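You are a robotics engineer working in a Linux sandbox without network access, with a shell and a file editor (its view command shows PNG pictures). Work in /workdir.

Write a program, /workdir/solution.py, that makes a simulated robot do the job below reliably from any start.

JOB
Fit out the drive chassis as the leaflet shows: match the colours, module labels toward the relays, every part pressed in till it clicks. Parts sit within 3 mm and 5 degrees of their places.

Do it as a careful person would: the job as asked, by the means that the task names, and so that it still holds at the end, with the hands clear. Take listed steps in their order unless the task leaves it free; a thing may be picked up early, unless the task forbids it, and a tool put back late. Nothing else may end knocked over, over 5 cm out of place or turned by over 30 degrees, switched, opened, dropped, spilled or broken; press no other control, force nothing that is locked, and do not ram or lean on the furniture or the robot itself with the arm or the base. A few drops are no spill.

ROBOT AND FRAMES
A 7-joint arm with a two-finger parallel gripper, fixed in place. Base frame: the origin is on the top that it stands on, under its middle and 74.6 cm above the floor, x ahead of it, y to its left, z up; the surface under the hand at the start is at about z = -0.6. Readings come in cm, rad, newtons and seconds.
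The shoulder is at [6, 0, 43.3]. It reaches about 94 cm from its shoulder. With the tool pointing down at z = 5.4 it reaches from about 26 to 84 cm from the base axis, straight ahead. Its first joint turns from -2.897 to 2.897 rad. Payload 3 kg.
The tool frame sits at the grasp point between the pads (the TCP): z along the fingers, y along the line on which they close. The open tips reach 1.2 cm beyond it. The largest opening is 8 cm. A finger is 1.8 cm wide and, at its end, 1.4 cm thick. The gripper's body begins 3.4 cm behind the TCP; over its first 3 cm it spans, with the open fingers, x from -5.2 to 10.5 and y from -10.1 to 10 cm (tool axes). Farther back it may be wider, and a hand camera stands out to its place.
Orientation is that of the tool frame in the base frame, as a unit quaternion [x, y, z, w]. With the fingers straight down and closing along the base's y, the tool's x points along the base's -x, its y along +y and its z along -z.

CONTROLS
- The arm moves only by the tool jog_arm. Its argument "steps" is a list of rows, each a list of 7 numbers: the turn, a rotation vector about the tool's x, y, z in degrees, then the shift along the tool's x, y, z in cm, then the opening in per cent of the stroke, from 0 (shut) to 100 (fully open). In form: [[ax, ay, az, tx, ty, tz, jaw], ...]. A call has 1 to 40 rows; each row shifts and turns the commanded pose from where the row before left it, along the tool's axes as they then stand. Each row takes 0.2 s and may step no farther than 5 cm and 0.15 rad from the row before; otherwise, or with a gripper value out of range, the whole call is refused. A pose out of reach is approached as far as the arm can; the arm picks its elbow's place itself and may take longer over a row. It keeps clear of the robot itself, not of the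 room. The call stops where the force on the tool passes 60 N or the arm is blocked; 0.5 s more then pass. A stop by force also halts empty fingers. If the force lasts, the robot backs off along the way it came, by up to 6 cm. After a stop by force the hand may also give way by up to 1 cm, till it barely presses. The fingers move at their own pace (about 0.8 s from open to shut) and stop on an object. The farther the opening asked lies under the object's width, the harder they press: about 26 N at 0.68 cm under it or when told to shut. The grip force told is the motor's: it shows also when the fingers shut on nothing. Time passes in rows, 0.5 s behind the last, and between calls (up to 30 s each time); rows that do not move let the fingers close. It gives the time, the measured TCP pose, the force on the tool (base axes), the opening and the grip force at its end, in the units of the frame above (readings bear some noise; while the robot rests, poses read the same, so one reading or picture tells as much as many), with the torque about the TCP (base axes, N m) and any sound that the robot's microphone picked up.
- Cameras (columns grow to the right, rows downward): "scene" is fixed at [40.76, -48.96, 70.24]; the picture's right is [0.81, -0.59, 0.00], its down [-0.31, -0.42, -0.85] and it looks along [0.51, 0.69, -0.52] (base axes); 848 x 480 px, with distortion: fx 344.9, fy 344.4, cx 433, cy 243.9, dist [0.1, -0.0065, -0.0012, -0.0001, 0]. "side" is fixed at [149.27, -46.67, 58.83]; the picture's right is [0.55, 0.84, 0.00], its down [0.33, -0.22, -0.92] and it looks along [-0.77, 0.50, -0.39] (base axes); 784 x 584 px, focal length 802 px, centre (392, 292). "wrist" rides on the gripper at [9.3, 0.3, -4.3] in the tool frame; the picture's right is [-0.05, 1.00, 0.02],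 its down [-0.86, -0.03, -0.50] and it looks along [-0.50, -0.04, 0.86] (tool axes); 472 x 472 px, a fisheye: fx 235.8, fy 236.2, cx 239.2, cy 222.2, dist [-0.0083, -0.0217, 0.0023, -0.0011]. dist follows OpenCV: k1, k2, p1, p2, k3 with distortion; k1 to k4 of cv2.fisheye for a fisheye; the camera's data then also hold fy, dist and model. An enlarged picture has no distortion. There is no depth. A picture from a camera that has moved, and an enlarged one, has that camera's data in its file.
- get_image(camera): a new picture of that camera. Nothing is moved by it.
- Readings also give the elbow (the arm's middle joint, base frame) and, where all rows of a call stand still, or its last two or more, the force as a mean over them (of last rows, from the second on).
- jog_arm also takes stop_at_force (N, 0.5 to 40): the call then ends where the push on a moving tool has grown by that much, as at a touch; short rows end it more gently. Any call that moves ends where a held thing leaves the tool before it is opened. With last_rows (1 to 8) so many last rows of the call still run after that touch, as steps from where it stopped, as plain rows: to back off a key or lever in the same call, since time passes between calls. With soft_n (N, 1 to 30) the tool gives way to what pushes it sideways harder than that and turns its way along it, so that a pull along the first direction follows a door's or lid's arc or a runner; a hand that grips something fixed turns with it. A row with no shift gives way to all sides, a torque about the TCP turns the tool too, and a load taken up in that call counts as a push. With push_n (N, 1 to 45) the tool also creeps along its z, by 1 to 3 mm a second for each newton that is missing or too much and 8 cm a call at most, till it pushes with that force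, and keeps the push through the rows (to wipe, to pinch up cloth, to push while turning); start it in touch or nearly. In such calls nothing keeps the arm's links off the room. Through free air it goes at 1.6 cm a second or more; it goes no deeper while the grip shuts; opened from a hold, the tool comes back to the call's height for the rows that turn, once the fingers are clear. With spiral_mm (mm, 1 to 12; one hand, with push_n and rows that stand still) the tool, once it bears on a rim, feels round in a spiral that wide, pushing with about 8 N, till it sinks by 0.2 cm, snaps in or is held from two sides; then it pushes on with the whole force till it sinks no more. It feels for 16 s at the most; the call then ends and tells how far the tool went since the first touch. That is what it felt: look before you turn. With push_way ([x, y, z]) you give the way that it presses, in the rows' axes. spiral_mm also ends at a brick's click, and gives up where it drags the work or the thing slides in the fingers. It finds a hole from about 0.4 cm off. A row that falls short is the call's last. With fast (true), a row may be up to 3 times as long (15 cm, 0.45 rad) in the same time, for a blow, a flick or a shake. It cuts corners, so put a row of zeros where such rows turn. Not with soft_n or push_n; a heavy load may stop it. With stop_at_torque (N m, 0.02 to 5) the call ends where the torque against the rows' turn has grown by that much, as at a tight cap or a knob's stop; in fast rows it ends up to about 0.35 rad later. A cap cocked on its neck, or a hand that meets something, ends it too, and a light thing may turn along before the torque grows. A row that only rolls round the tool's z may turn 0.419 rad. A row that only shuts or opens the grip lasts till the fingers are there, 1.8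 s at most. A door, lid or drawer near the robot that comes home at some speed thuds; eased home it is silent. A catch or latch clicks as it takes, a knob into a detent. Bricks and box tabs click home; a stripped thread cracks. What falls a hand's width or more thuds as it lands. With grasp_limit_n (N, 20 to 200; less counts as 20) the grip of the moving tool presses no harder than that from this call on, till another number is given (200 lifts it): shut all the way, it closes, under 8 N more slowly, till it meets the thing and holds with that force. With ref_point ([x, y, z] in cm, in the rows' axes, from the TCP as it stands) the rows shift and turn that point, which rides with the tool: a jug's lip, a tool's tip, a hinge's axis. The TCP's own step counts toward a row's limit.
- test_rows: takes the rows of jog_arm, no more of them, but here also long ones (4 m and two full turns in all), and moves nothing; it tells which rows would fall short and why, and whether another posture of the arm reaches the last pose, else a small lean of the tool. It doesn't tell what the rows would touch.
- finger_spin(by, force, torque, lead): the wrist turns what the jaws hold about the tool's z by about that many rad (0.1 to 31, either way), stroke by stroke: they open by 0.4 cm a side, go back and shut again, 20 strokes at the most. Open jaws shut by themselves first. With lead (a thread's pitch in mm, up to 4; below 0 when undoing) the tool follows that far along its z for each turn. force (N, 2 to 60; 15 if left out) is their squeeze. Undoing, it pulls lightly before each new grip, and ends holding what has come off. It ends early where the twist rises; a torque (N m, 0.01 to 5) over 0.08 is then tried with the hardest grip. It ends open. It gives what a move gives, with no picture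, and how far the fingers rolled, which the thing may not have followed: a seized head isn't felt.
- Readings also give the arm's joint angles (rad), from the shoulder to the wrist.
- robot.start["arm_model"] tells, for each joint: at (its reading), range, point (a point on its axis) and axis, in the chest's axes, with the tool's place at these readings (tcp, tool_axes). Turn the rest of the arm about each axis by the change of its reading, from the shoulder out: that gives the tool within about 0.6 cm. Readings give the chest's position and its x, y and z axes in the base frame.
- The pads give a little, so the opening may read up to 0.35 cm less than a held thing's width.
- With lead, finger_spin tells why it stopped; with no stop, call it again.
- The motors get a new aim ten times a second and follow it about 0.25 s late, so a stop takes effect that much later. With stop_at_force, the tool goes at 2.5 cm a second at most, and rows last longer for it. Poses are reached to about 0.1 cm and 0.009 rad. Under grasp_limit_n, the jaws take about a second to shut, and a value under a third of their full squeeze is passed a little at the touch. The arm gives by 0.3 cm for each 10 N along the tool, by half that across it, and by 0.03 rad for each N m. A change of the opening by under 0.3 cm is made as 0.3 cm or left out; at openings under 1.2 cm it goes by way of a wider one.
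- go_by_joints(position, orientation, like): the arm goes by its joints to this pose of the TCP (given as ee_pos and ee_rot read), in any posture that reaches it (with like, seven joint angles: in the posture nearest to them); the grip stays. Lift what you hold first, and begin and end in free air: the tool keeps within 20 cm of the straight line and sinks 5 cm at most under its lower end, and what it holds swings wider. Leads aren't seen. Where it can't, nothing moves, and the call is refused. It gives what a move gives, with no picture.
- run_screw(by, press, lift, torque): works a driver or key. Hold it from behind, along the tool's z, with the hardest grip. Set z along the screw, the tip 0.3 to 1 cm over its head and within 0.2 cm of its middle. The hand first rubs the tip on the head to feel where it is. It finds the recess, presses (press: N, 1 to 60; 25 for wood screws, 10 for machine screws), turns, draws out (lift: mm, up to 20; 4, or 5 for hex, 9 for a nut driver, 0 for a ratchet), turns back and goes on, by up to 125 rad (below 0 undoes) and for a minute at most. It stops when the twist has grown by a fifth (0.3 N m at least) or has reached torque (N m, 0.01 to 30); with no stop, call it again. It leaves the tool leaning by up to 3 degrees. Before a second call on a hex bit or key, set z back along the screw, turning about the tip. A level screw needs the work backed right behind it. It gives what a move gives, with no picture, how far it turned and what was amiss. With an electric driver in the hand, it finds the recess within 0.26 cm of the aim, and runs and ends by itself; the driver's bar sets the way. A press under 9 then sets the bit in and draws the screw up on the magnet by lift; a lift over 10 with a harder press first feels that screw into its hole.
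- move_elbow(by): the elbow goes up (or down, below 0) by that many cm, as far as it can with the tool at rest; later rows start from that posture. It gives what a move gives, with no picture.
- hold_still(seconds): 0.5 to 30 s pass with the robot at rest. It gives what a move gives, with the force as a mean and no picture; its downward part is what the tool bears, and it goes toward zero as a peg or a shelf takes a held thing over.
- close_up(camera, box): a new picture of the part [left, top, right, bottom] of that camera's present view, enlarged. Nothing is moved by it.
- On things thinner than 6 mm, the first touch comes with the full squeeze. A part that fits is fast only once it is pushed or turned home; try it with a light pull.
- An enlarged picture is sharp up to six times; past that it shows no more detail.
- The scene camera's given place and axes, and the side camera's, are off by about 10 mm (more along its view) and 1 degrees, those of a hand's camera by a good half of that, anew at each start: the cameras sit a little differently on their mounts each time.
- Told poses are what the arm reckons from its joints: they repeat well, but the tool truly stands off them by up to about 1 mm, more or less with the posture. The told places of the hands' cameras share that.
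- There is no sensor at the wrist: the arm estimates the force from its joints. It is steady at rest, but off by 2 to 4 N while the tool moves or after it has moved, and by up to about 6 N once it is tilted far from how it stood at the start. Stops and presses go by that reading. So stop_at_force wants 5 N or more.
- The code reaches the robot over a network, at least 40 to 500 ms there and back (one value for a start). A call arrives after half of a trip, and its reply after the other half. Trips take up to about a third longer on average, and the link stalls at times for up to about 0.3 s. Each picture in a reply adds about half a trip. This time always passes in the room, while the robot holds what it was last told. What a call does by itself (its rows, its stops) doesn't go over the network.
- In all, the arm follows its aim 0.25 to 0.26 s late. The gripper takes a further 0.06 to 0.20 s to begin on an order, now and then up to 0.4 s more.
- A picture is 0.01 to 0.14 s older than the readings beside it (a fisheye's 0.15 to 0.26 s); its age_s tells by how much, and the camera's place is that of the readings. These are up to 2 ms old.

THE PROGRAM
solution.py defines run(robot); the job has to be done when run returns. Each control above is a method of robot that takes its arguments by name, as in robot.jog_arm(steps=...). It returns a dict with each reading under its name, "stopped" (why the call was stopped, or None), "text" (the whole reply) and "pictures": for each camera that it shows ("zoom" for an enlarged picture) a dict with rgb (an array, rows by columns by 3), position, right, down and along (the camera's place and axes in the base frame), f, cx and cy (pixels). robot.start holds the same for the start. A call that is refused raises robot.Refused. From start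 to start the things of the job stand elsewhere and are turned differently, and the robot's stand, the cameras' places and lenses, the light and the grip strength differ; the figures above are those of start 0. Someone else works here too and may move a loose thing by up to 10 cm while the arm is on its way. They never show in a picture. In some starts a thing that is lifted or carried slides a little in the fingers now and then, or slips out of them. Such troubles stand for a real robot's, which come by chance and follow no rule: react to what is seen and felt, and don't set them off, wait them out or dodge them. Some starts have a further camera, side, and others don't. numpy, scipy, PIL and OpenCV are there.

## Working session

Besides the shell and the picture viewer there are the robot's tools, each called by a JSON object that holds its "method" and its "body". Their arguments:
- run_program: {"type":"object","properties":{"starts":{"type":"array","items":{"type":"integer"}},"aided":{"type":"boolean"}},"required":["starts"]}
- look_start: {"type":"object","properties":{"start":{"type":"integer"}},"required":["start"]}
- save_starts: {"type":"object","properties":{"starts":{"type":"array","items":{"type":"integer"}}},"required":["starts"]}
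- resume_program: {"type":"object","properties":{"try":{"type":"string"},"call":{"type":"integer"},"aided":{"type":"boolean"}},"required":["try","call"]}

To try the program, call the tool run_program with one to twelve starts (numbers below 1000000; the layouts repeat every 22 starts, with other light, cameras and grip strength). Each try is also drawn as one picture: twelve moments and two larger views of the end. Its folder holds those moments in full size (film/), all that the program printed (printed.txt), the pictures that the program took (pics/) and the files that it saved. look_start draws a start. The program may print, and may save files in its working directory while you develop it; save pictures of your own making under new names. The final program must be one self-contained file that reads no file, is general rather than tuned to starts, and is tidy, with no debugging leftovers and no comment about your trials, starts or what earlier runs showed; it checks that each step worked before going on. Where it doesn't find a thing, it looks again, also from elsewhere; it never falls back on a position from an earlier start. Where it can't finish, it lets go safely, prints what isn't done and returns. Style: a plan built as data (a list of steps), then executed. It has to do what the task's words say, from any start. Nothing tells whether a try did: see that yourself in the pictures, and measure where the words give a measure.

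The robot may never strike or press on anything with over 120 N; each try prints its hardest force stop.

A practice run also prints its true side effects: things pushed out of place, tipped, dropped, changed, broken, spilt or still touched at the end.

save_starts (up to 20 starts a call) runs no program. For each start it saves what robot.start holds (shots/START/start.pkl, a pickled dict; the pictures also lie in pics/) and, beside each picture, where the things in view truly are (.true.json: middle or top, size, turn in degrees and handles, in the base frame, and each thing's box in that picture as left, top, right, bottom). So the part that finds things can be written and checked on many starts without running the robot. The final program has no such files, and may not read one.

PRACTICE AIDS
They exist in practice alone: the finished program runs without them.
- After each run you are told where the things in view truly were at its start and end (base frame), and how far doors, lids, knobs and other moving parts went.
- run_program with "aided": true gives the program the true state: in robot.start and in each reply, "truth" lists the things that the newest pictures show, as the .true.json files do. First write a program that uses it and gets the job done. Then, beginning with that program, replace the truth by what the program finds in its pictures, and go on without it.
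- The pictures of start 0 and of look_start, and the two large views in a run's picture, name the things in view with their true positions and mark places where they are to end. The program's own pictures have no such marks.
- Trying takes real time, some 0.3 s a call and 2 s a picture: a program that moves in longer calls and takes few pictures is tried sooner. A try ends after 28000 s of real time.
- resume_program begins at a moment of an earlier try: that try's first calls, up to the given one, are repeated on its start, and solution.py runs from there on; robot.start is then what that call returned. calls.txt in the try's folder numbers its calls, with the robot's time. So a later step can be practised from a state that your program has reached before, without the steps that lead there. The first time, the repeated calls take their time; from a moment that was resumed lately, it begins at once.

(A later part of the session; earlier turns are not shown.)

```bash
cd /workdir/dev && cat src/85_handling.py
```

```text
# ---------------------------------------------------------------- taking, putting and pressing

CRUISE = 8.5
GIVE = 0.02
HARDEST_PUSH = 48
OFFSETS = [(0, 0), (0, 0), (0.16, 0), (-0.16, 0), (0, 0.16), (0, -0.16)]


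class Handler:
    """Carries out the moves of one part, and checks each of them by sight and by touch."""

    def __init__(self, bench, part):
        self.bench, self.arm, self.part = bench, bench.arm, part
        self.radius = np.linalg.norm(part.shape.high) + 1.2
        self.grip = None
        self.fresh_grip = False
        self.taken_at = None
        self.heading_for = None
        self.shunned = []

    @property
    def riders(self):
        return hand_boxes(max(self.arm.width, self.arm.opening)) + self.arm.load

    def above(self, tool):
        """The pose over this one at which the hand and its load are clear of the work."""
        bench, tools = self.bench, shifted(tool, np.outer(np.arange(0, 16, 0.5), Z))
        work = bench.things(self.part, bench.leaflet)[len(ROBOT_STAND.poses):] + slab(bench.table + CRUISE)
        return tools[np.argmax(room_for(self.riders, tools, work, 1.5).min(1))]

    def hover(self, goal):
        """Goes to above the goal, in a posture from which the arm can come straight down to it."""
        arm, bench, above = self.arm, self.bench, self.above(shifted(goal, 5 * Z))
        self.heading_for = goal
        posture, cost = arm.model.postures(goal[None], bench.obstacles(self.part), arm.joints)
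        posture, reached = arm.model.solve(above[None], posture[0], 3)
        obstacles = bench.things(self.part if self.grip else None) + slab(bench.table + CRUISE)
        if np.isinf(cost[0]) or not reached[0] or not arm.travel(above, obstacles, posture[0]):
            raise Setback("the arm can't get there")
        arm.settle()

    def rise(self):
        arm = self.arm
        arm.glide(shifted(arm.aim, 2 * Z), 0.4)
        arm.glide(self.above(shifted(arm.aim, 3 * Z)), 1.2)

    def touch_down(self, goal, beyond):
        """Comes down gently to the goal and a little beyond, till it touches. Gives the height left."""
        self.arm.jog(shifted(goal, -beyond * Z), 0.12, stop_at_force=7)
        if self.grip and not self.arm.holding:
            raise Setback("it slipped out")
        return self.arm.tool[2, 3] - goal[2, 3]

    def sight(self, views):
        """Takes another picture of the part where it rests. Gives how far it is from where it was thought to be."""
        part = self.part
        views.append(self.arm.close_view(part.T[:3, 3], self.radius))
        T, score = self.bench.track(part, part.T, views, LEVEL)
        distance, angle = gap(T, part.T)
        if score < 0.55 or distance > 0.6 or (angle > 10 and part.kind != "battery"):
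            raise Setback("it doesn't lie where it did")
        part.T, moved = T, T[:3, 3] - part.T[:3, 3]
        return moved

    def hold(self, T):
        """Notes that the part is in the hand, at this pose."""
        self.part.T = T
        self.grip = replace(self.grip, tools=inverse(T) @ self.arm.tool)
        self.arm.load = self.part.shape.solids.moved(inverse(self.grip.tools))

    def take(self, grip):
        arm, part, views = self.arm, self.part, []
        goal = part.T @ grip.tools
        arm.grip(grip.openings)
        self.hover(goal)
        goal = shifted(goal, self.sight(views))
        height = part.boxes().reach(Z).max() + self.riders[:6].moved(goal).reach(-Z).max()
        arm.glide(shifted(goal, (height + 0.5) * Z), 0.5, stop_at_force=12)
        goal = shifted(goal, self.sight(views))
        arm.glide(shifted(goal, (height + 0.2) * Z), 0.3)
        arm.jog(goal, 0.25, stop_at_force=8)
        if gap(arm.tool, goal)[0] > 0.35:
            raise Setback("the fingers met something")
        arm.grip(0)
        if not -0.5 < arm.width - grip.widths < 0.15:
            arm.grip(grip.openings)
            raise Setback("the grip didn't take")
        self.grip, self.taken_at, self.fresh_grip = grip, goal, True
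        T = nudged(part.T, np.r_[np.cross(part.T[:3, :3] @ grip.tools[:3, 1], arm.tool[:3, 1]), 0 * Z])
        self.hold(shifted(T, -arm.tool[:3, 1] * (inverse(arm.tool) @ T @ grip.tools)[1, 3]))
        self.rise()

    def measure(self):
        """Looks at how the part sits in the fingers."""
        if not self.arm.holding:
            raise Setback("it slipped out")
        expected = self.arm.tool @ inverse(self.grip.tools)
        T, score = self.bench.track(self.part, expected, [self.arm.close_view(expected[:3, 3], self.radius)], slid=True)
        if score < 0.5:
            raise Setback("it can't be made out in the fingers")
        self.hold(T)

    def aim_for(self, move, views):
        """Looks at the part in the fingers and at the move's holder. Gives the tool's pose and opening at the end."""
        arm, holder = self.arm, move.holder
        self.measure()
        if holder:
            views.append(arm.close_view(move.T[:3, 3], 5 if holder.kind == "module" else 9))
            views[-1].hand += arm.load.moved(arm.tool).grown(0.15)
            move.T = self.bench.refit(holder, views, self.part) @ move.T
        goal, obstacles = move.T @ self.grip.tools, self.bench.obstacles(self.part)
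        for leeway in (0, 0.25):
            openings, costs = best_openings(goal[None], self.grip.widths[None], LEAVING, obstacles.grown(-leeway))
            if np.isfinite(costs[0]):
                return goal, openings[0]
        raise Setback("it has slid too far in the fingers")

    def ease_off(self):
        self.arm.jog(pose(self.arm.aim[:3, :3], self.arm.tool[:3, 3] - 0.12 * Z), 0.4)

    def push(self, goal, hardest):
        """Pushes straight down in short steps till there is a click. Tells whether the part got down to the goal."""
        arm, rest = self.arm, self.arm.force
        rim = FOOT_LENGTH[self.part.kind] * self.bench.scale - 0.12
        for _ in range(30):
            force, height = arm.force - rest, arm.tool[2, 3] - goal[2, 3]
            if arm.clicked or force[2] > (hardest if height < rim else min(hardest, 18)) or height < -1.6:
                break
            if arm.jog(shifted(arm.aim, GIVE * force * (1, 1, 0) - (0.25 if force[2] < 12 else 0.15) * Z)):
                break
        if arm.clicked:
            arm.jog(shifted(arm.aim, -0.2 * Z))
        self.ease_off()
        return arm.clicked or arm.tool[2, 3] - goal[2, 3] < 0.25

    def put(self, move):
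        """Sets the part down, or presses it into its hole, and lets go of it."""
        arm, part, views = self.arm, self.part, []
        seating = move.holder is part.holder
        height = 3.0 if seating and part.kind == "module" else 1.7
        self.hover(move.T @ self.grip.tools)
        goal, opening = self.aim_for(move, views)
        for across, along in OFFSETS:
            arm.glide(shifted(goal, (height + 0.7) * Z), 0.5, stop_at_force=15)
            goal, opening = self.aim_for(move, views)
            goal = shifted(goal, across * np.cross(goal[:3, 1], Z) + along * goal[:3, 1])
            arm.glide(shifted(goal, height * Z), 0.2)
            goal = shifted(goal, (arm.aim[:3, 3] - arm.tool[:3, 3]) * (0.5, 0.5, 0))
            arm.glide(shifted(goal, (height - 0.3) * Z), 0.2)
            arm.clicked = False
            left = self.touch_down(goal, 0.6)
            if not seating and abs(left) < 0.35 or move.holder and self.push(goal, HARDEST_PUSH if seating else 6):
                return self.let_go(opening)
        raise Setback("it didn't come down where it should")

    def let_go(self, opening):
        self.part.T = self.arm.tool @ inverse(self.grip.tools)
        self.grip, self.arm.load = None, Boxes()
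        self.arm.grip(opening)

    def drag(self, tool, way):
        """Slides the part along this way under the shut fingertips."""
        arm = self.arm
        arm.grip(0)
        self.hover(tool)
        self.sight([])
        arm.glide(shifted(tool, 2 * Z), 0.5, stop_at_force=12)
        if self.touch_down(tool, 0.7) < -0.5:
            raise Setback("it isn't under the fingers")
        arm.jog(shifted(arm.aim, way), 0.35, push_n=7, push_way=(-arm.aim[2, :3]).tolist())
        arm.aim, self.part.T = arm.tool, shifted(self.part.T, 0.9 * way)
        self.rise()
        self.bench.find(self.part)

    def check_seated(self):
        """Looks whether the part stays in its seat: from where the hand is, and in doubt from other places."""
        part, bench = self.part, self.bench
        T, score = bench.track(part, part.T, [self.arm.close_view(part.T[:3, 3], self.radius)], LEVEL)
        if not (self.arm.clicked and score > 0.6 and part.at_seat(T)):
            bench.find(part)
        part.seated = part.at_seat(part.T)

    def carry_out(self, move):
        if not self.grip:
            self.take(move.grip)
        self.put(move)
        self.part.T = move.T
        self.rise()
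        if move.holder is self.part.holder:
            self.check_seated()

    def advance(self, seating):
        """Makes the part's next move. Tells whether there was one."""
        if self.part.T is None:
            self.bench.find(self.part)
        planner = Planner(self.bench, self.part, self.shunned)
        grips = self.grip[None] if self.grip else planner.picks(planner.things)
        awkwardness = 0 if self.grip else grips.costs.min(initial=np.inf)
        drag = planner.drag(awkwardness) if awkwardness > AWKWARD else None
        if move := None if drag else planner.choose(grips, seating):
            self.carry_out(move)
        elif self.grip:
            raise Setback("there is nowhere to put it")
        elif drag := drag or planner.drag(np.inf):
            self.drag(*drag)
        return bool(move or drag)

    def put_back(self):
        """Sets the part down where it was taken or, failing that, where the hand is."""
        arm = self.arm
        try:
            self.hover(self.taken_at)
            arm.jog(shifted(self.taken_at, 3 * Z), 0.5, stop_at_force=10)
        finally:
            if arm.holding:
                arm.jog(shifted(arm.aim, (self.taken_at[2, 3] - arm.aim[2, 3]) * Z), 0.2, stop_at_force=7)
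            self.let_go(self.grip.openings)
        self.rise()

    def recover(self):
        """After a setback: takes the hand up, and goes on with the same grip once or else finds the part again."""
        arm, bench, part = self.arm, self.bench, self.part
        arm.settle()
        if self.grip and not arm.holding:
            self.let_go(0)
            part.T = shifted(part.T, (1 - bench.obstacles(part).first_hit(part.T[:3, 3], -Z[None]).clip(0, 40)) * Z)
        elif self.heading_for is not None:
            self.shunned.append(self.heading_for)
        self.heading_for = None
        self.rise()
        if self.grip and self.fresh_grip:
            self.fresh_grip = False
            return self.measure()
        if self.grip:
            self.put_back()
            bench.resurvey(SURVEY)
        bench.find(part)
```

```bash
cd /workdir/dev && cat src/40_arm.py src/50_fixtures.py src/60_parts.py
```

```text
# ---------------------------------------------------------------- the arm

STRAIGHTEST_ELBOW, FARTHEST_LEFT = 0.6, 1.95


class Setback(Exception):
    """A step didn't go as planned; the scene has to be looked at again."""


class Kinematics:
    """Forward and inverse kinematics, for many postures at a time."""

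    def __init__(self, start):
        model = start["arm_model"]
        chest = pose(np.array(start["chest axes"]).T, start["chest position"])
        self.zero = np.array(model["at"])
        self.low, self.high = np.array(model["range"]).T
        self.points = apply(chest, model["point"])
        self.axes = unit(np.array(model["axis"]) @ chest[:3, :3].T)
        self.tool = chest @ pose(np.array(model["tool_axes"]).T, model["tcp"])
        self.shoulder = self.points[1]

    def forward(self, q):
        """Tool poses, and a point on each joint's axis and its direction."""
        T, points, axes = pose(at=np.zeros((len(q), 3))), [], []
        for point, axis, angle in zip(self.points, self.axes, (q - self.zero).T):
            points.append(T[:, :3, :3] @ point + T[:, :3, 3])
            axes.append(T[:, :3, :3] @ axis)
            K, angle = np.cross(np.eye(3), axis), angle[:, None, None]
            R = np.eye(3) + np.sin(angle) * K + (1 - np.cos(angle)) * (K @ K)
            T = T @ pose(R, point - R @ point)
        return T @ self.tool, np.stack(points, 1), np.stack(axes, 1)

    def jacobian(self, q):
        T, points, axes = self.forward(q)
        return T, np.concatenate([np.cross(axes, T[:, None, :3, 3] - points) / 30, axes], 2).transpose(0, 2, 1)

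    def crowding(self, q):
        """How far each joint is into the last 0.6 rad of its range, with a sign."""
        return np.maximum(q - self.high + 0.6, 0) + np.minimum(q - self.low - 0.6, 0)

    def solve(self, targets, q, easing=14):
        """Postures for the targets, from the seeds q, and which of them reach."""
        q = np.array(np.broadcast_to(q, (len(targets), 7)))
        low, high = self.low + 0.1, self.high - 0.1
        low[3], high[0] = STRAIGHTEST_ELBOW, FARTHEST_LEFT
        for step in range(easing + 10):
            T, J = self.jacobian(q)
            if step > easing:
                J *= ((low < q) & (q < high))[:, None]
            error = np.c_[(targets[:, :3, 3] - T[:, :3, 3]) / 30,
                          turn_vector(targets[:, :3, :3] @ T[:, :3, :3].transpose(0, 2, 1))]
            ease = -(q * (0, 0, 0.35, 0, 0.08, 0, 0) + self.crowding(q))[..., None] * (step < easing)
            Jt = J.transpose(0, 2, 1)
            damping = np.eye(6) * (3e-3 if step < easing else 5e-4)
            change = (Jt @ np.linalg.solve(J @ Jt + damping, error[..., None] - J @ ease) + ease)[..., 0]
            q = np.clip(q + change / np.maximum(1, np.abs(change).max(1, keepdims=True) / 0.6), low, high)
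        return q, np.linalg.norm(error, axis=1) < 3e-3

    def strain(self, q):
        """A cost for postures that are twisted, near a joint's end or nearly singular."""
        weakest = np.linalg.svd(self.jacobian(q)[1], compute_uv=False)[:, -1]
        return (0.6 * np.abs(q[:, 2]) + 0.3 * np.abs(q[:, 4]) + 5 * (self.crowding(q) ** 2).sum(1)
                + 8 * np.maximum(0.22 - weakest, 0))

    def seeds(self, targets):
        """Six postures to start from for each target."""
        way = targets[:, :3, 3] - 15 * targets[:, :3, 2] - self.shoulder
        wrists = [(0, 0.4), (0, -2.2), (1.3, -0.8), (1.3, -2.8), (-1.3, 1.2), (-1.3, -1.2)]
        q = np.array([[(0, 0.5, 0, 2.0, roll, 0.8, spin) for roll, spin in wrists]] * len(targets))
        q[:, :, 0] = np.arctan2(way[:, 1], way[:, 0])[:, None]
        return q

    def link_room(self, q, obstacles):
        """How far the elbow, forearm and wrist stay from the obstacles."""
        _, points, axes = self.forward(q)
        elbow, wrist, along, across = points[:, 3], points[:, 5], axes[:, 4], axes[:, 5]
        balls = [(elbow, 9.0), (wrist, 5.5), (wrist + 7.5 * across, 6.0), (wrist + 8 * across - 8 * along, 4.5),
                 (wrist + 5 * across - 16 * along, 5.0), (wrist - 23 * along, 6.5), (wrist - 32 * along, 7.0)]
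        return np.min([obstacles.distances(at).min(0) - radius for at, radius in balls], axis=0)

    def postures(self, targets, obstacles, near=None):
        """The easiest posture for each target and its cost, infinite where there is none."""
        seeds = self.seeds(targets)
        count = seeds.shape[1]
        q, reached = self.solve(np.repeat(targets, count, 0), seeds.reshape(-1, 7))
        cost = self.strain(q) + (0 if near is None else 0.05 * np.abs(q - near).sum(1))
        cost = np.where(reached & (self.link_room(q, obstacles) > 1.0), cost, np.inf).reshape(-1, count)
        return q.reshape(-1, count, 7)[np.arange(len(cost)), cost.argmin(1)], cost.min(1)


def room_for(boxes, tools, obstacles, enough=3.0):
    """The clearance of each box that rides on the tool, for each of the tool's poses."""
    return obstacles.clearance(tools[..., None, :, :] @ boxes.poses, boxes.halves, enough)


class Arm:
    """Moves the robot and takes its wrist pictures."""

    STROKE = 8.0

    def __init__(self, robot):
        self.robot = robot
        self.model = Kinematics(robot.start)
        self.opening = self.STROKE
        self.load = Boxes()
        self.clicked = False
        self.read(robot.start)
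        self.aim = self.tool
        self.lens = View(robot.start["pictures"]["wrist"])
        self.told_mount = inverse(self.tool) @ self.lens.told
        self.mount_error = np.eye(4)

    @property
    def mount(self):
        return self.told_mount @ self.mount_error

    @property
    def holding(self):
        return self.opening == 0 and self.width > 0.3

    def read(self, reply):
        self.tool = pose(Rotation.from_quat(reply["ee_rot"]).as_matrix(), reply["ee_pos"])
        self.joints = np.array(reply["joint angles"])
        self.width = reply["grip_width"]
        self.force = np.array(reply["force"])

    def command(self, name, goal, **arguments):
        """Sends a moving call. Gives why it was stopped, if it was."""
        try:
            reply = getattr(self.robot, name)(**arguments)
        except self.robot.Refused as refusal:
            raise Setback(f"a move was refused: {refusal}") from None
        self.read(reply)
        for sound in re.findall(r"\b(snap|click|pop)", " ".join(re.findall("heard:.*", reply["text"]))):
            self.clicked = sound != "pop"
        self.aim = self.tool if reply["stopped"] or goal is None else goal
        return reply["stopped"]

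    def jog(self, goal, pace=1.5, **options):
        """A straight move of the commanded pose, at pace cm a row."""
        spin, way = turn_vector(self.aim[:3, :3].T @ goal[:3, :3]), goal[:3, 3] - self.aim[:3, 3]
        count = min(40, int(max(np.linalg.norm(way) / pace, np.linalg.norm(spin) / 0.1)) + 1)
        rows = [[*(spin / count / DEG), *(way / count @ self.aim[:3, :3] @ turn(spin * i / count)),
                 100 * self.opening / self.STROKE] for i in range(count)]
        return self.command("jog_arm", goal, steps=np.array(rows).tolist(), **options)

    def glide(self, goal, pace, **options):
        """A straight move that isn't to be stopped."""
        if why := self.jog(goal, pace, **options):
            raise Setback(why)

    def grip(self, opening):
        self.opening = float(np.clip(opening, 0, self.STROKE))
        self.jog(self.aim)

    def settle(self):
        self.command("hold_still", self.aim, seconds=0.5)

    def route(self, goal, q, obstacles):
        """Postures that lead to q clear of the obstacles, or None."""
        riders = hand_boxes(max(self.width, self.opening)) + self.load

        def room(postures):
            tools = self.model.forward(postures)[0]
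            return np.minimum(room_for(riders, tools, obstacles).min(1), self.model.link_room(postures, obstacles))

        ends = np.array([self.joints, q])
        at_ends = room(ends)

        def clear(a, b):
            postures = np.linspace(a, b, int(np.abs(a - b).max() / 0.025) + 2)
            from_ends = np.abs(postures[:, None] - ends).max(2)
            return (room(postures) > np.minimum(1.5, (at_ends - 0.15 + 2 * from_ends).min(1))).all()

        def raised(T, posture, height, outward):
            away = unit((T[:3, 3] - self.model.shoulder) * (1, 1, 0))
            found, reached = self.model.solve(shifted(T, Z * max(0, height - T[2, 3]) + outward * away)[None], posture, 3)
            return found[0] if reached[0] else posture

        if clear(*ends):
            return [q]
        top = max(self.tool[2, 3], goal[2, 3])
        for rise, outward in ((2, 0), (6, 0), (11, 0), (11, 8), (18, 5), (26, 5), (36, 5), (36, -6)):
            first, last = raised(self.tool, self.joints, top + rise, outward), raised(goal, q, top + rise, outward)
            middle = (first + last) / 2
            middle = raised(self.model.forward(middle[None])[0][0], middle, top + rise, outward)
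            for stops in ([last], [first], [first, last], [first, middle, last]):
                if all(clear(a, b) for a, b in zip([self.joints] + stops, stops + [q])):
                    return stops + [q]
        return None

    def travel(self, goal, obstacles, q=None):
        """Goes by the joints to the goal. Tells whether there was a way."""
        if q is None:
            found, cost = self.model.postures(goal[None], obstacles, self.joints)
            if np.isinf(cost[0]) or room_for(hand_boxes(self.width) + self.load, goal, obstacles).min() < 1.0:
                return False
            q = found[0]
        stops = self.route(goal, q, obstacles)
        for posture in stops or ():
            self.swing(posture, goal if posture is q else None)
        return stops is not None

    def swing(self, q, goal=None, longest=1.5):
        """A move by the joints, in legs short enough for the arm to take the direct way."""
        postures = np.linspace(self.joints, q, int(np.abs(q - self.joints).max() / longest) + 2)[1:]
        tools = self.model.forward(postures)[0]
        if goal is not None:
            tools[-1] = goal
        for T, posture in zip(tools, postures):
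            try:
                why = self.command("go_by_joints", T, position=T[:3, 3].tolist(), like=posture.tolist(),
                                   orientation=Rotation.from_matrix(T[:3, :3]).as_quat().tolist())
            except Setback:
                if longest < 0.3:
                    raise
                why = self.swing(posture, T, longest / 2.5)
            if why:
                raise Setback(why)

    def develop(self, picture):
        view = View(picture)
        view.camera = view.told @ self.mount_error
        view.hand = hand_boxes(self.width + 0.4)[:7].moved(self.tool).grown(0.1)
        return view

    def wide_view(self):
        return self.develop(self.robot.get_image(camera="wrist")["pictures"]["wrist"])

    def close_view(self, point, radius):
        """An enlarged picture of what lies within the radius of the point."""
        lens = self.lens
        lens.camera = self.tool @ self.mount
        half = max(30, lens.focal[0] * np.arctan2(radius, np.linalg.norm(point - lens.eye)))
        half = min(half, 0.55 * lens.focal[0])
        off = lens.project(point) - lens.centre
        while np.linalg.norm(np.abs(off) + half) > 0.92 * lens.focal[0]:
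            off *= 0.95
        box = np.clip([lens.centre + off - half, lens.centre + off + half], 0, lens.size)
        reply = self.robot.close_up(camera="wrist", box=[int(v) for v in box.ravel()])
        return self.develop(reply["pictures"]["zoom"])

    def facing_down(self, point, yaw=0.0, pitch=0.0, roll=0.0):
        """Tool axes over the point; at zero degrees the camera is on the robot's side."""
        inward = turn(Z * yaw * DEG) @ unit((self.model.shoulder - point) * (1, 1, 0))
        return np.column_stack([inward, np.cross(inward, Z), -Z]) @ turn(X * roll * DEG) @ turn(Y * pitch * DEG)

    def with_camera_at(self, eye, axes):
        return pose(axes, eye - axes @ self.mount[:3, 3])


# ---------------------------------------------------------------- finding the chassis, the trays and the leaflet

CELL = 0.5
MAP_CORNER = np.array([-30.0, -65.0])
MAP_CELLS = MAP_CORNER + CELL * np.stack(np.meshgrid(np.arange(270), np.arange(320)), -1)


@dataclass(eq=False)
class Thing:
    """A fixture, or a part with the thing that takes it and its place in that, at full size."""
    name: str
    kind: str
    colour: str = ""
    holder: "Thing" = None
    place: tuple = ()
    shape: Shape = None
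    T: np.ndarray = None
    seated: bool = False

    def boxes(self):
        return self.shape.solids.moved(self.T)

    def poses_in(self, holder, place):
        """The part upright at this place of the holder, each way round that looks the same."""
        step = {"module": 360, "battery": 30}.get(self.kind, 180)
        return holder.T @ pose(with_up(Z, range(0, 360, step)), self.shape.scale * np.array(place))

    def seats(self):
        return self.poses_in(self.holder, self.place)

    def at_seat(self, T):
        distance, angle = np.min([gap(T, seat) for seat in self.seats()], axis=0)
        return distance < 0.3 and (angle < 5 or self.kind == "battery" and T[2, 2] > np.cos(5 * DEG))


def triangulate(views):
    """The correction of the camera's mount that makes the rays to matched features meet, and where they meet."""
    sift, features, pairs = cv2.SIFT_create(500), [], []
    for view in views:
        points, descriptors = sift.detectAndCompute(cv2.cvtColor(view.rgb, cv2.COLOR_RGB2GRAY), None)
        if len(points) > 5:
            features.append((view.told, view.rays(cv2.KeyPoint_convert(points) - 0.25) @ view.camera[:3, :3], descriptors))
    for (A, a, first), (B, b, second) in itertools.combinations(features, 2):
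        if 5 < gap(A, B)[0] < 45:
            pairs += [((A, B), (a[m.queryIdx], b[m.trainIdx]))
                      for m, rival in cv2.BFMatcher().knnMatch(first, second, k=2) if m.distance < 0.7 * rival.distance]
    if len(pairs) < 30:
        raise Setback("the pictures have too little in common")
    cameras, rays = map(np.array, zip(*pairs))

    def meeting(step, chosen):
        C = cameras[chosen] @ nudged(np.eye(4), step)
        a, b = dot(C[..., :3, :3], rays[chosen][:, :, None]).transpose(1, 0, 2)
        across, baseline = np.cross(a, b), C[:, 1, :3, 3] - C[:, 0, :3, 3]
        depth = dot(np.cross(baseline, b), across) / (dot(across, across) + 1e-12)
        return dot(unit(across), baseline), C[:, 0, :3, 3] + depth[:, None] * a

    step = np.zeros(6)
    for limit in (3, 1.2, 0.5, 0.25):
        chosen = np.abs(meeting(step, slice(None))[0]) < limit
        step = least_squares(lambda s: np.r_[np.arctan(meeting(s, chosen)[0] * 4 / limit), 100 * s[:3], 4 * s[3:]], step).x
    return nudged(np.eye(4), step), meeting(step, chosen)[1]


def locate_leaflet(points, table=-0.5):
    """Rough poses of the leaflet, from the features that lie on a plane with its slope."""
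    points = points[(points[:, 2] > 3) & (points[:, 2] < 26)] - (table + LEAFLET_FACE[2, 3]) * Z
    if len(points) < 10:
        raise Setback("the leaflet isn't in the pictures")
    turns = turn(np.outer(np.arange(360) * DEG, Z))
    depths = turns @ LEAFLET_FACE[:3, 2] @ points.T
    tried = depths[:, ::len(points) // 30 + 1]
    on_face = np.abs(depths[:, None] - tried[:, :, None]) < 0.35
    best = np.unravel_index(on_face.sum(2).argmax(), tried.shape)
    axes = turns[best[0]]
    middle = np.percentile(points[on_face[best]] @ axes[:, 0], (3, 97)).mean()
    return [pose(axes, axes @ (middle + aside, tried[best] / LEAFLET_FACE[1, 2], table)) for aside in np.arange(-9, 10, 1.5)]


def from_above(view, image, height, screens, backdrop=Boxes()):
    """The image laid on the map at this height, and how well each cell is seen: not behind screens or before a backdrop."""
    rays = np.dstack([MAP_CELLS, np.full(MAP_CELLS.shape[:2], height)]) - view.eye
    pixels = view.project(view.eye + rays)
    seen = view.shows(pixels, 3)
    seen[seen] = (((screens + view.hand.grown(0.15)).first_hit(view.eye, rays[seen]) > 1)
                  & np.isinf(backdrop.first_hit(view.eye, rays[seen])))
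    return sample(image, pixels), seen * unit(-rays)[..., 2].clip(0) ** 2


def doubled_edges(image):
    """A colour image's edges as complex numbers of twice their angle and of a length under one."""
    doubled = ((np.gradient(image, axis=0) - 1j * np.gradient(image, axis=1)) ** 2).sum(2)
    return doubled / (np.abs(doubled) + 150)


def edge_map(views, height, screens):
    """The edges at this height, as far as the views agree on them."""
    total, weights = 0, 0.3
    for view in views:
        blur = max(0.4 * CELL * view.focal[0] / (view.eye[2] - height), 0.5)
        laid, weight = from_above(view, cv2.GaussianBlur(view.rgb.astype(np.float32), (0, 0), blur), height, screens)
        weight = cv2.erode(weight, np.ones((3, 3)))
        total, weights = total + weight * doubled_edges(laid), weights + weight
    return total / weights


def peaks(response, count, apart):
    """Rows and columns of the highest local maxima of a map."""
    rows, columns = np.nonzero(response >= cv2.dilate(response, np.ones((2 * int(apart / CELL) + 1,) * 2)))
    best = np.argsort(-response[rows, columns])[:count]
    return list(zip(rows[best], columns[best]))


def locate(shape, views, screens, table=-0.5):
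    """Searches the whole bench for a shape that stands level. Gives its likeliest rough poses."""
    lines = shape.lines[np.abs(shape.lines[:, 5]) < 0.1]
    layers = np.round(lines[:, 2] / 2)
    rows, columns = np.meshgrid(*map(np.fft.fftfreq, MAP_CELLS.shape[:2]), indexing="ij")
    smoothing = np.exp(-15 * (rows ** 2 + columns ** 2))
    spectra = {layer: smoothing * np.fft.fft2(edge_map(views, table + lines[layers == layer, 2].mean(), screens))
               for layer in np.unique(layers)}
    best, best_yaw = np.zeros((2,) + smoothing.shape)
    for yaw in np.arange(0, 360, 3) * DEG:
        cells = np.round(lines[:, :3] @ turn(Z * yaw).T / CELL).astype(int)
        doubled = ((lines[:, 3] + 1j * lines[:, 4]) * np.exp(1j * yaw)) ** 2
        product = 0
        for layer, spectrum in spectra.items():
            template, chosen = np.zeros_like(spectrum), layers == layer
            np.add.at(template, (cells[chosen, 1], cells[chosen, 0]), doubled[chosen])
            product = product + spectrum * np.fft.fft2(template).conj()
        response = np.fft.ifft2(product).real
        best_yaw[response > best], best = yaw, np.maximum(best, response)
    return [pose(turn(Z * (best_yaw[cell] + flip)), (*MAP_CELLS[cell], table))
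            for cell in peaks(best, 3, 3) for flip in (0, np.pi)]


def adjust(fixtures, views, reach):
    """Fits the fixtures' places, the table's height, the kit's size and the camera's mount together.

    Moves the fixtures; gives the factor on the kit's size and the change of the mount.
    """
    stiffness = np.r_[[3e3] * 3, [1.0] * 3, 1.0, 1.0, [1.0] * 3 * len(fixtures)]
    blocks = []
    for (i, thing), view in itertools.product(enumerate(fixtures), views):
        screens = sum((other.boxes() for other in fixtures if other is not thing), ROBOT_STAND)
        match = match_edges(thing.shape, thing.T, view, screens, reach)
        arms, n, axes = match.points @ thing.T[:3, :3].T, match.planes, view.camera[:3, :3]
        J = np.zeros((len(n), len(stiffness)))
        J[:, :8] = np.c_[np.cross(n, arms + thing.T[:3, 3] - view.eye) @ axes, -n @ axes,
                         dot(arms, n) * (thing.kind != "leaflet"), n[:, 2]]
        J[:, 8 + 3 * i:11 + 3 * i] = np.c_[np.cross(arms, n)[:, 2], n[:, :2]]
        sharpness = min(1.0, view.resolution(thing.T[:3, 3]) / 18) ** 2 * (0.05 if thing.kind == "leaflet" else 1)
        blocks.append((J, match.misfit(thing.T), match.weight * match.strength * sharpness))
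    J, misfit, trust = map(np.concatenate, zip(*blocks))
    step = np.zeros(len(stiffness))
    for _ in range(4):
        weighted = J.T * trust * robust(misfit + J @ step, 0.7 * reach)
        step = -np.linalg.solve(weighted @ J + np.diag(stiffness), weighted @ misfit)
    for thing, (yaw, x, y) in zip(fixtures, step[8:].reshape(-1, 3)):
        thing.T = nudged(thing.T, np.array([0, 0, yaw, x, y, step[7]]))
    return 1 + step[6], nudged(np.eye(4), step[:6])


# ---------------------------------------------------------------- finding the parts

TINTS = {
    "yellow": [(56, 0.35), (54, 0.55), (48, 0.75)],
    "orange": [(29, 0.37), (30, 0.55), (24, 0.75)],
    "red": [(357, 0.45), (2, 0.65), (5, 0.85)],
    "teal": [(187, 0.46), (186, 0.6), (185, 0.78)],
    "blue": [(225, 0.66), (225, 0.8)],
    "purple": [(250, 0.58)],
    "neutral": [(0, 0.0), (207, 0.11), (212, 0.24)],
}


def chroma(hue, saturation):
    return saturation * np.exp(1j * DEG * hue)


class Palette:
    """Tells the parts' colours from each other and from the mat and the trays, by hue and saturation."""

    def __init__(self, white, mat, tray):
        self.white = 255 * white / white.mean()
        self.tints = {name: [chroma(*tint) for tint in tints] for name, tints in TINTS.items()}
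        self.tints.update(mat=[self.split(mat)[0]], tray=[self.split(tray)[0]])

    def split(self, rgb):
        hsv = cv2.cvtColor((rgb / self.white).astype(np.float32).reshape(-1, 1, 3), cv2.COLOR_RGB2HSV).reshape(rgb.shape)
        return chroma(hsv[..., 0], hsv[..., 1]), hsv[..., 2]

    def likeness(self, colour, rgb):
        """From 0 to 1, how much the pixels look like the colour."""
        if not rgb.size:
            return np.zeros(rgb.shape[:-1])
        tint, value = self.split(rgb)
        away = {name: np.min([np.abs(tint - t) for t in tints], 0) for name, tints in self.tints.items()}
        own = away.pop(colour if colour in away else "neutral")
        darkest = {"white": 0.4, "grey": 0.2, "blue": 0.22}.get(colour, 0.15)
        return np.clip(0.5 + 10 * (np.min(list(away.values()), 0) - own), 0, 1) * np.clip(2 * value / darkest - 1.5, 0, 1)


def colour_share(part, T, views, screens, palette):
    """The share of the part's visible body that has its colour in the views."""
    body = part.shape.skin[part.shape.paint == "body"]
    points, normals = apply(T, body[:, :3]), body[:, 3:] @ T[:3, :3].T
    screens, total, weights = screens + part.shape.solids.grown(-0.06).moved(T), 0, 1
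    for view in views:
        pixels = view.project(points)
        weight = (dot(normals, unit(view.eye - points)).clip(0) * view.shows(pixels)
                  * ((screens + view.hand).first_hit(view.eye, points - view.eye) > 1))
        total, weights = total + weight @ palette.likeness(part.colour, sample(view.rgb, pixels)), weights + weight.sum()
    return total / weights


def directions(count):
    """Unit vectors spread evenly over the sphere."""
    z, angle = np.linspace(1, -1, count), 2.39996 * np.arange(count)
    return np.c_[np.sqrt(1 - z ** 2) * np.cos(angle), np.sqrt(1 - z ** 2) * np.sin(angle), z]


def orientations(kind, resting):
    """Orientations to try: those on one of its faces, or all. Only a module has a front and a back."""
    ups = np.array([Z, -Z, X, Y, -X, -Y]) if resting else directions(110)
    ups = ups if kind == "module" else ups[ups[:, 0] + ups[:, 1] >= 0]
    return np.concatenate([with_up(up, np.arange(0, 360, 10 if resting else 15)) for up in ups])


ASPECTS = directions(150)


@cache
def aspects(shape):
    """For each direction of view, the weights of the shape's edge points and of its skin points."""
    inner, edges, skins = shape.solids.grown(-0.06), [], []
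    for eye in 20 * ASPECTS:
        points, _, weight = shape.edges_from(eye)
        edges.append(~shape.fine * weight * (inner.first_hit(eye, points - eye) > 1))
        points, normals = shape.skin[:, :3], shape.skin[:, 3:]
        skins.append(dot(normals, unit(eye - points)).clip(0) * (inner.first_hit(eye, points - eye) > 1))
    return np.array(edges), np.array(skins)


def votes(shape, turns, centre, offsets, view, likeness):
    """How well the view's edges and colours speak for the shape, as orientations by offsets from the centre."""
    cell, side = 1.3 * shape.spacing, 56
    sight, distance = unit(view.eye - centre), np.linalg.norm(view.eye - centre)
    axes = with_up(sight, [0])[0]
    ticks = (np.arange(side) - side // 2) * cell
    pixels = view.project(centre + ticks[None, :, None] * axes[0] + ticks[:, None, None] * axes[1])
    blur = 0.45 * cell * view.resolution(centre)
    laid = sample(cv2.GaussianBlur(view.rgb.astype(np.float32), (0, 0), blur), pixels)
    edges = doubled_edges(laid)
    layers = cv2.GaussianBlur(np.dstack([edges.real, edges.imag, 2 * likeness(laid) - 1]).astype(np.float32), (0, 0), 0.6)

    def cells(points):
        at = np.round(points[..., :2] * distance / (distance - points[..., 2:]) / cell).astype(int)
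        return 3 * (at[..., 1] * side + at[..., 0])

    seen, count = axes @ turns, layers.size
    edge_weight, skin_weight = (weights[(seen[:, 2] @ ASPECTS.T).argmax(1)] for weights in aspects(shape))
    row, line = np.nonzero(edge_weight[:, ::2])
    at, along = (dot(seen[row], shape.lines[2 * line, None, k:k + 3]) for k in (0, 3))
    tangent = along[:, 0] + 1j * along[:, 1]
    doubled = edge_weight[row, 2 * line] * tangent ** 2 / (np.abs(tangent) + 1e-6)
    skin_weight = skin_weight * np.select([shape.paint == "body", shape.paint == "black"], [1, -0.5])
    skin_row, spot = np.nonzero(skin_weight)
    columns = np.r_[cells(at), cells(at) + 1, cells(dot(seen[skin_row], shape.skin[spot, None, :3])) + 2]
    used, columns = np.unique(columns, return_inverse=True)
    templates = csr_matrix((np.r_[doubled.real, doubled.imag, skin_weight[skin_row, spot]].astype(np.float32),
                            (np.r_[row, row, skin_row], columns)), (len(turns), len(used)))
    shifts, back = np.unique(cells(offsets @ axes.T), return_inverse=True)
    return (templates @ layers.ravel()[(used[:, None] + shifts + 3 * (side + 1) * (side // 2)) % count])[:, back]


def rough_poses(shape, turns, centre, views, likeness, count):
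    """The best few of these orientations, each at its best place near the centre."""
    offsets = 1.5 * shape.spacing * (np.indices((17, 17, 17)).reshape(3, -1).T - 8)
    offsets = offsets[np.linalg.norm(offsets, axis=1) < 13 * shape.spacing]
    score = sum(votes(shape, turns, centre, offsets, view, likeness) for view in views)
    best, found = score.max(1), []
    for _ in range(count):
        i = best.argmax()
        found.append(pose(turns[i], centre + offsets[score[i].argmax()]))
        best[dot(turns, turns[i]).sum(1) > 1 + 2 * np.cos(28 * DEG)] = -np.inf
    return found
```

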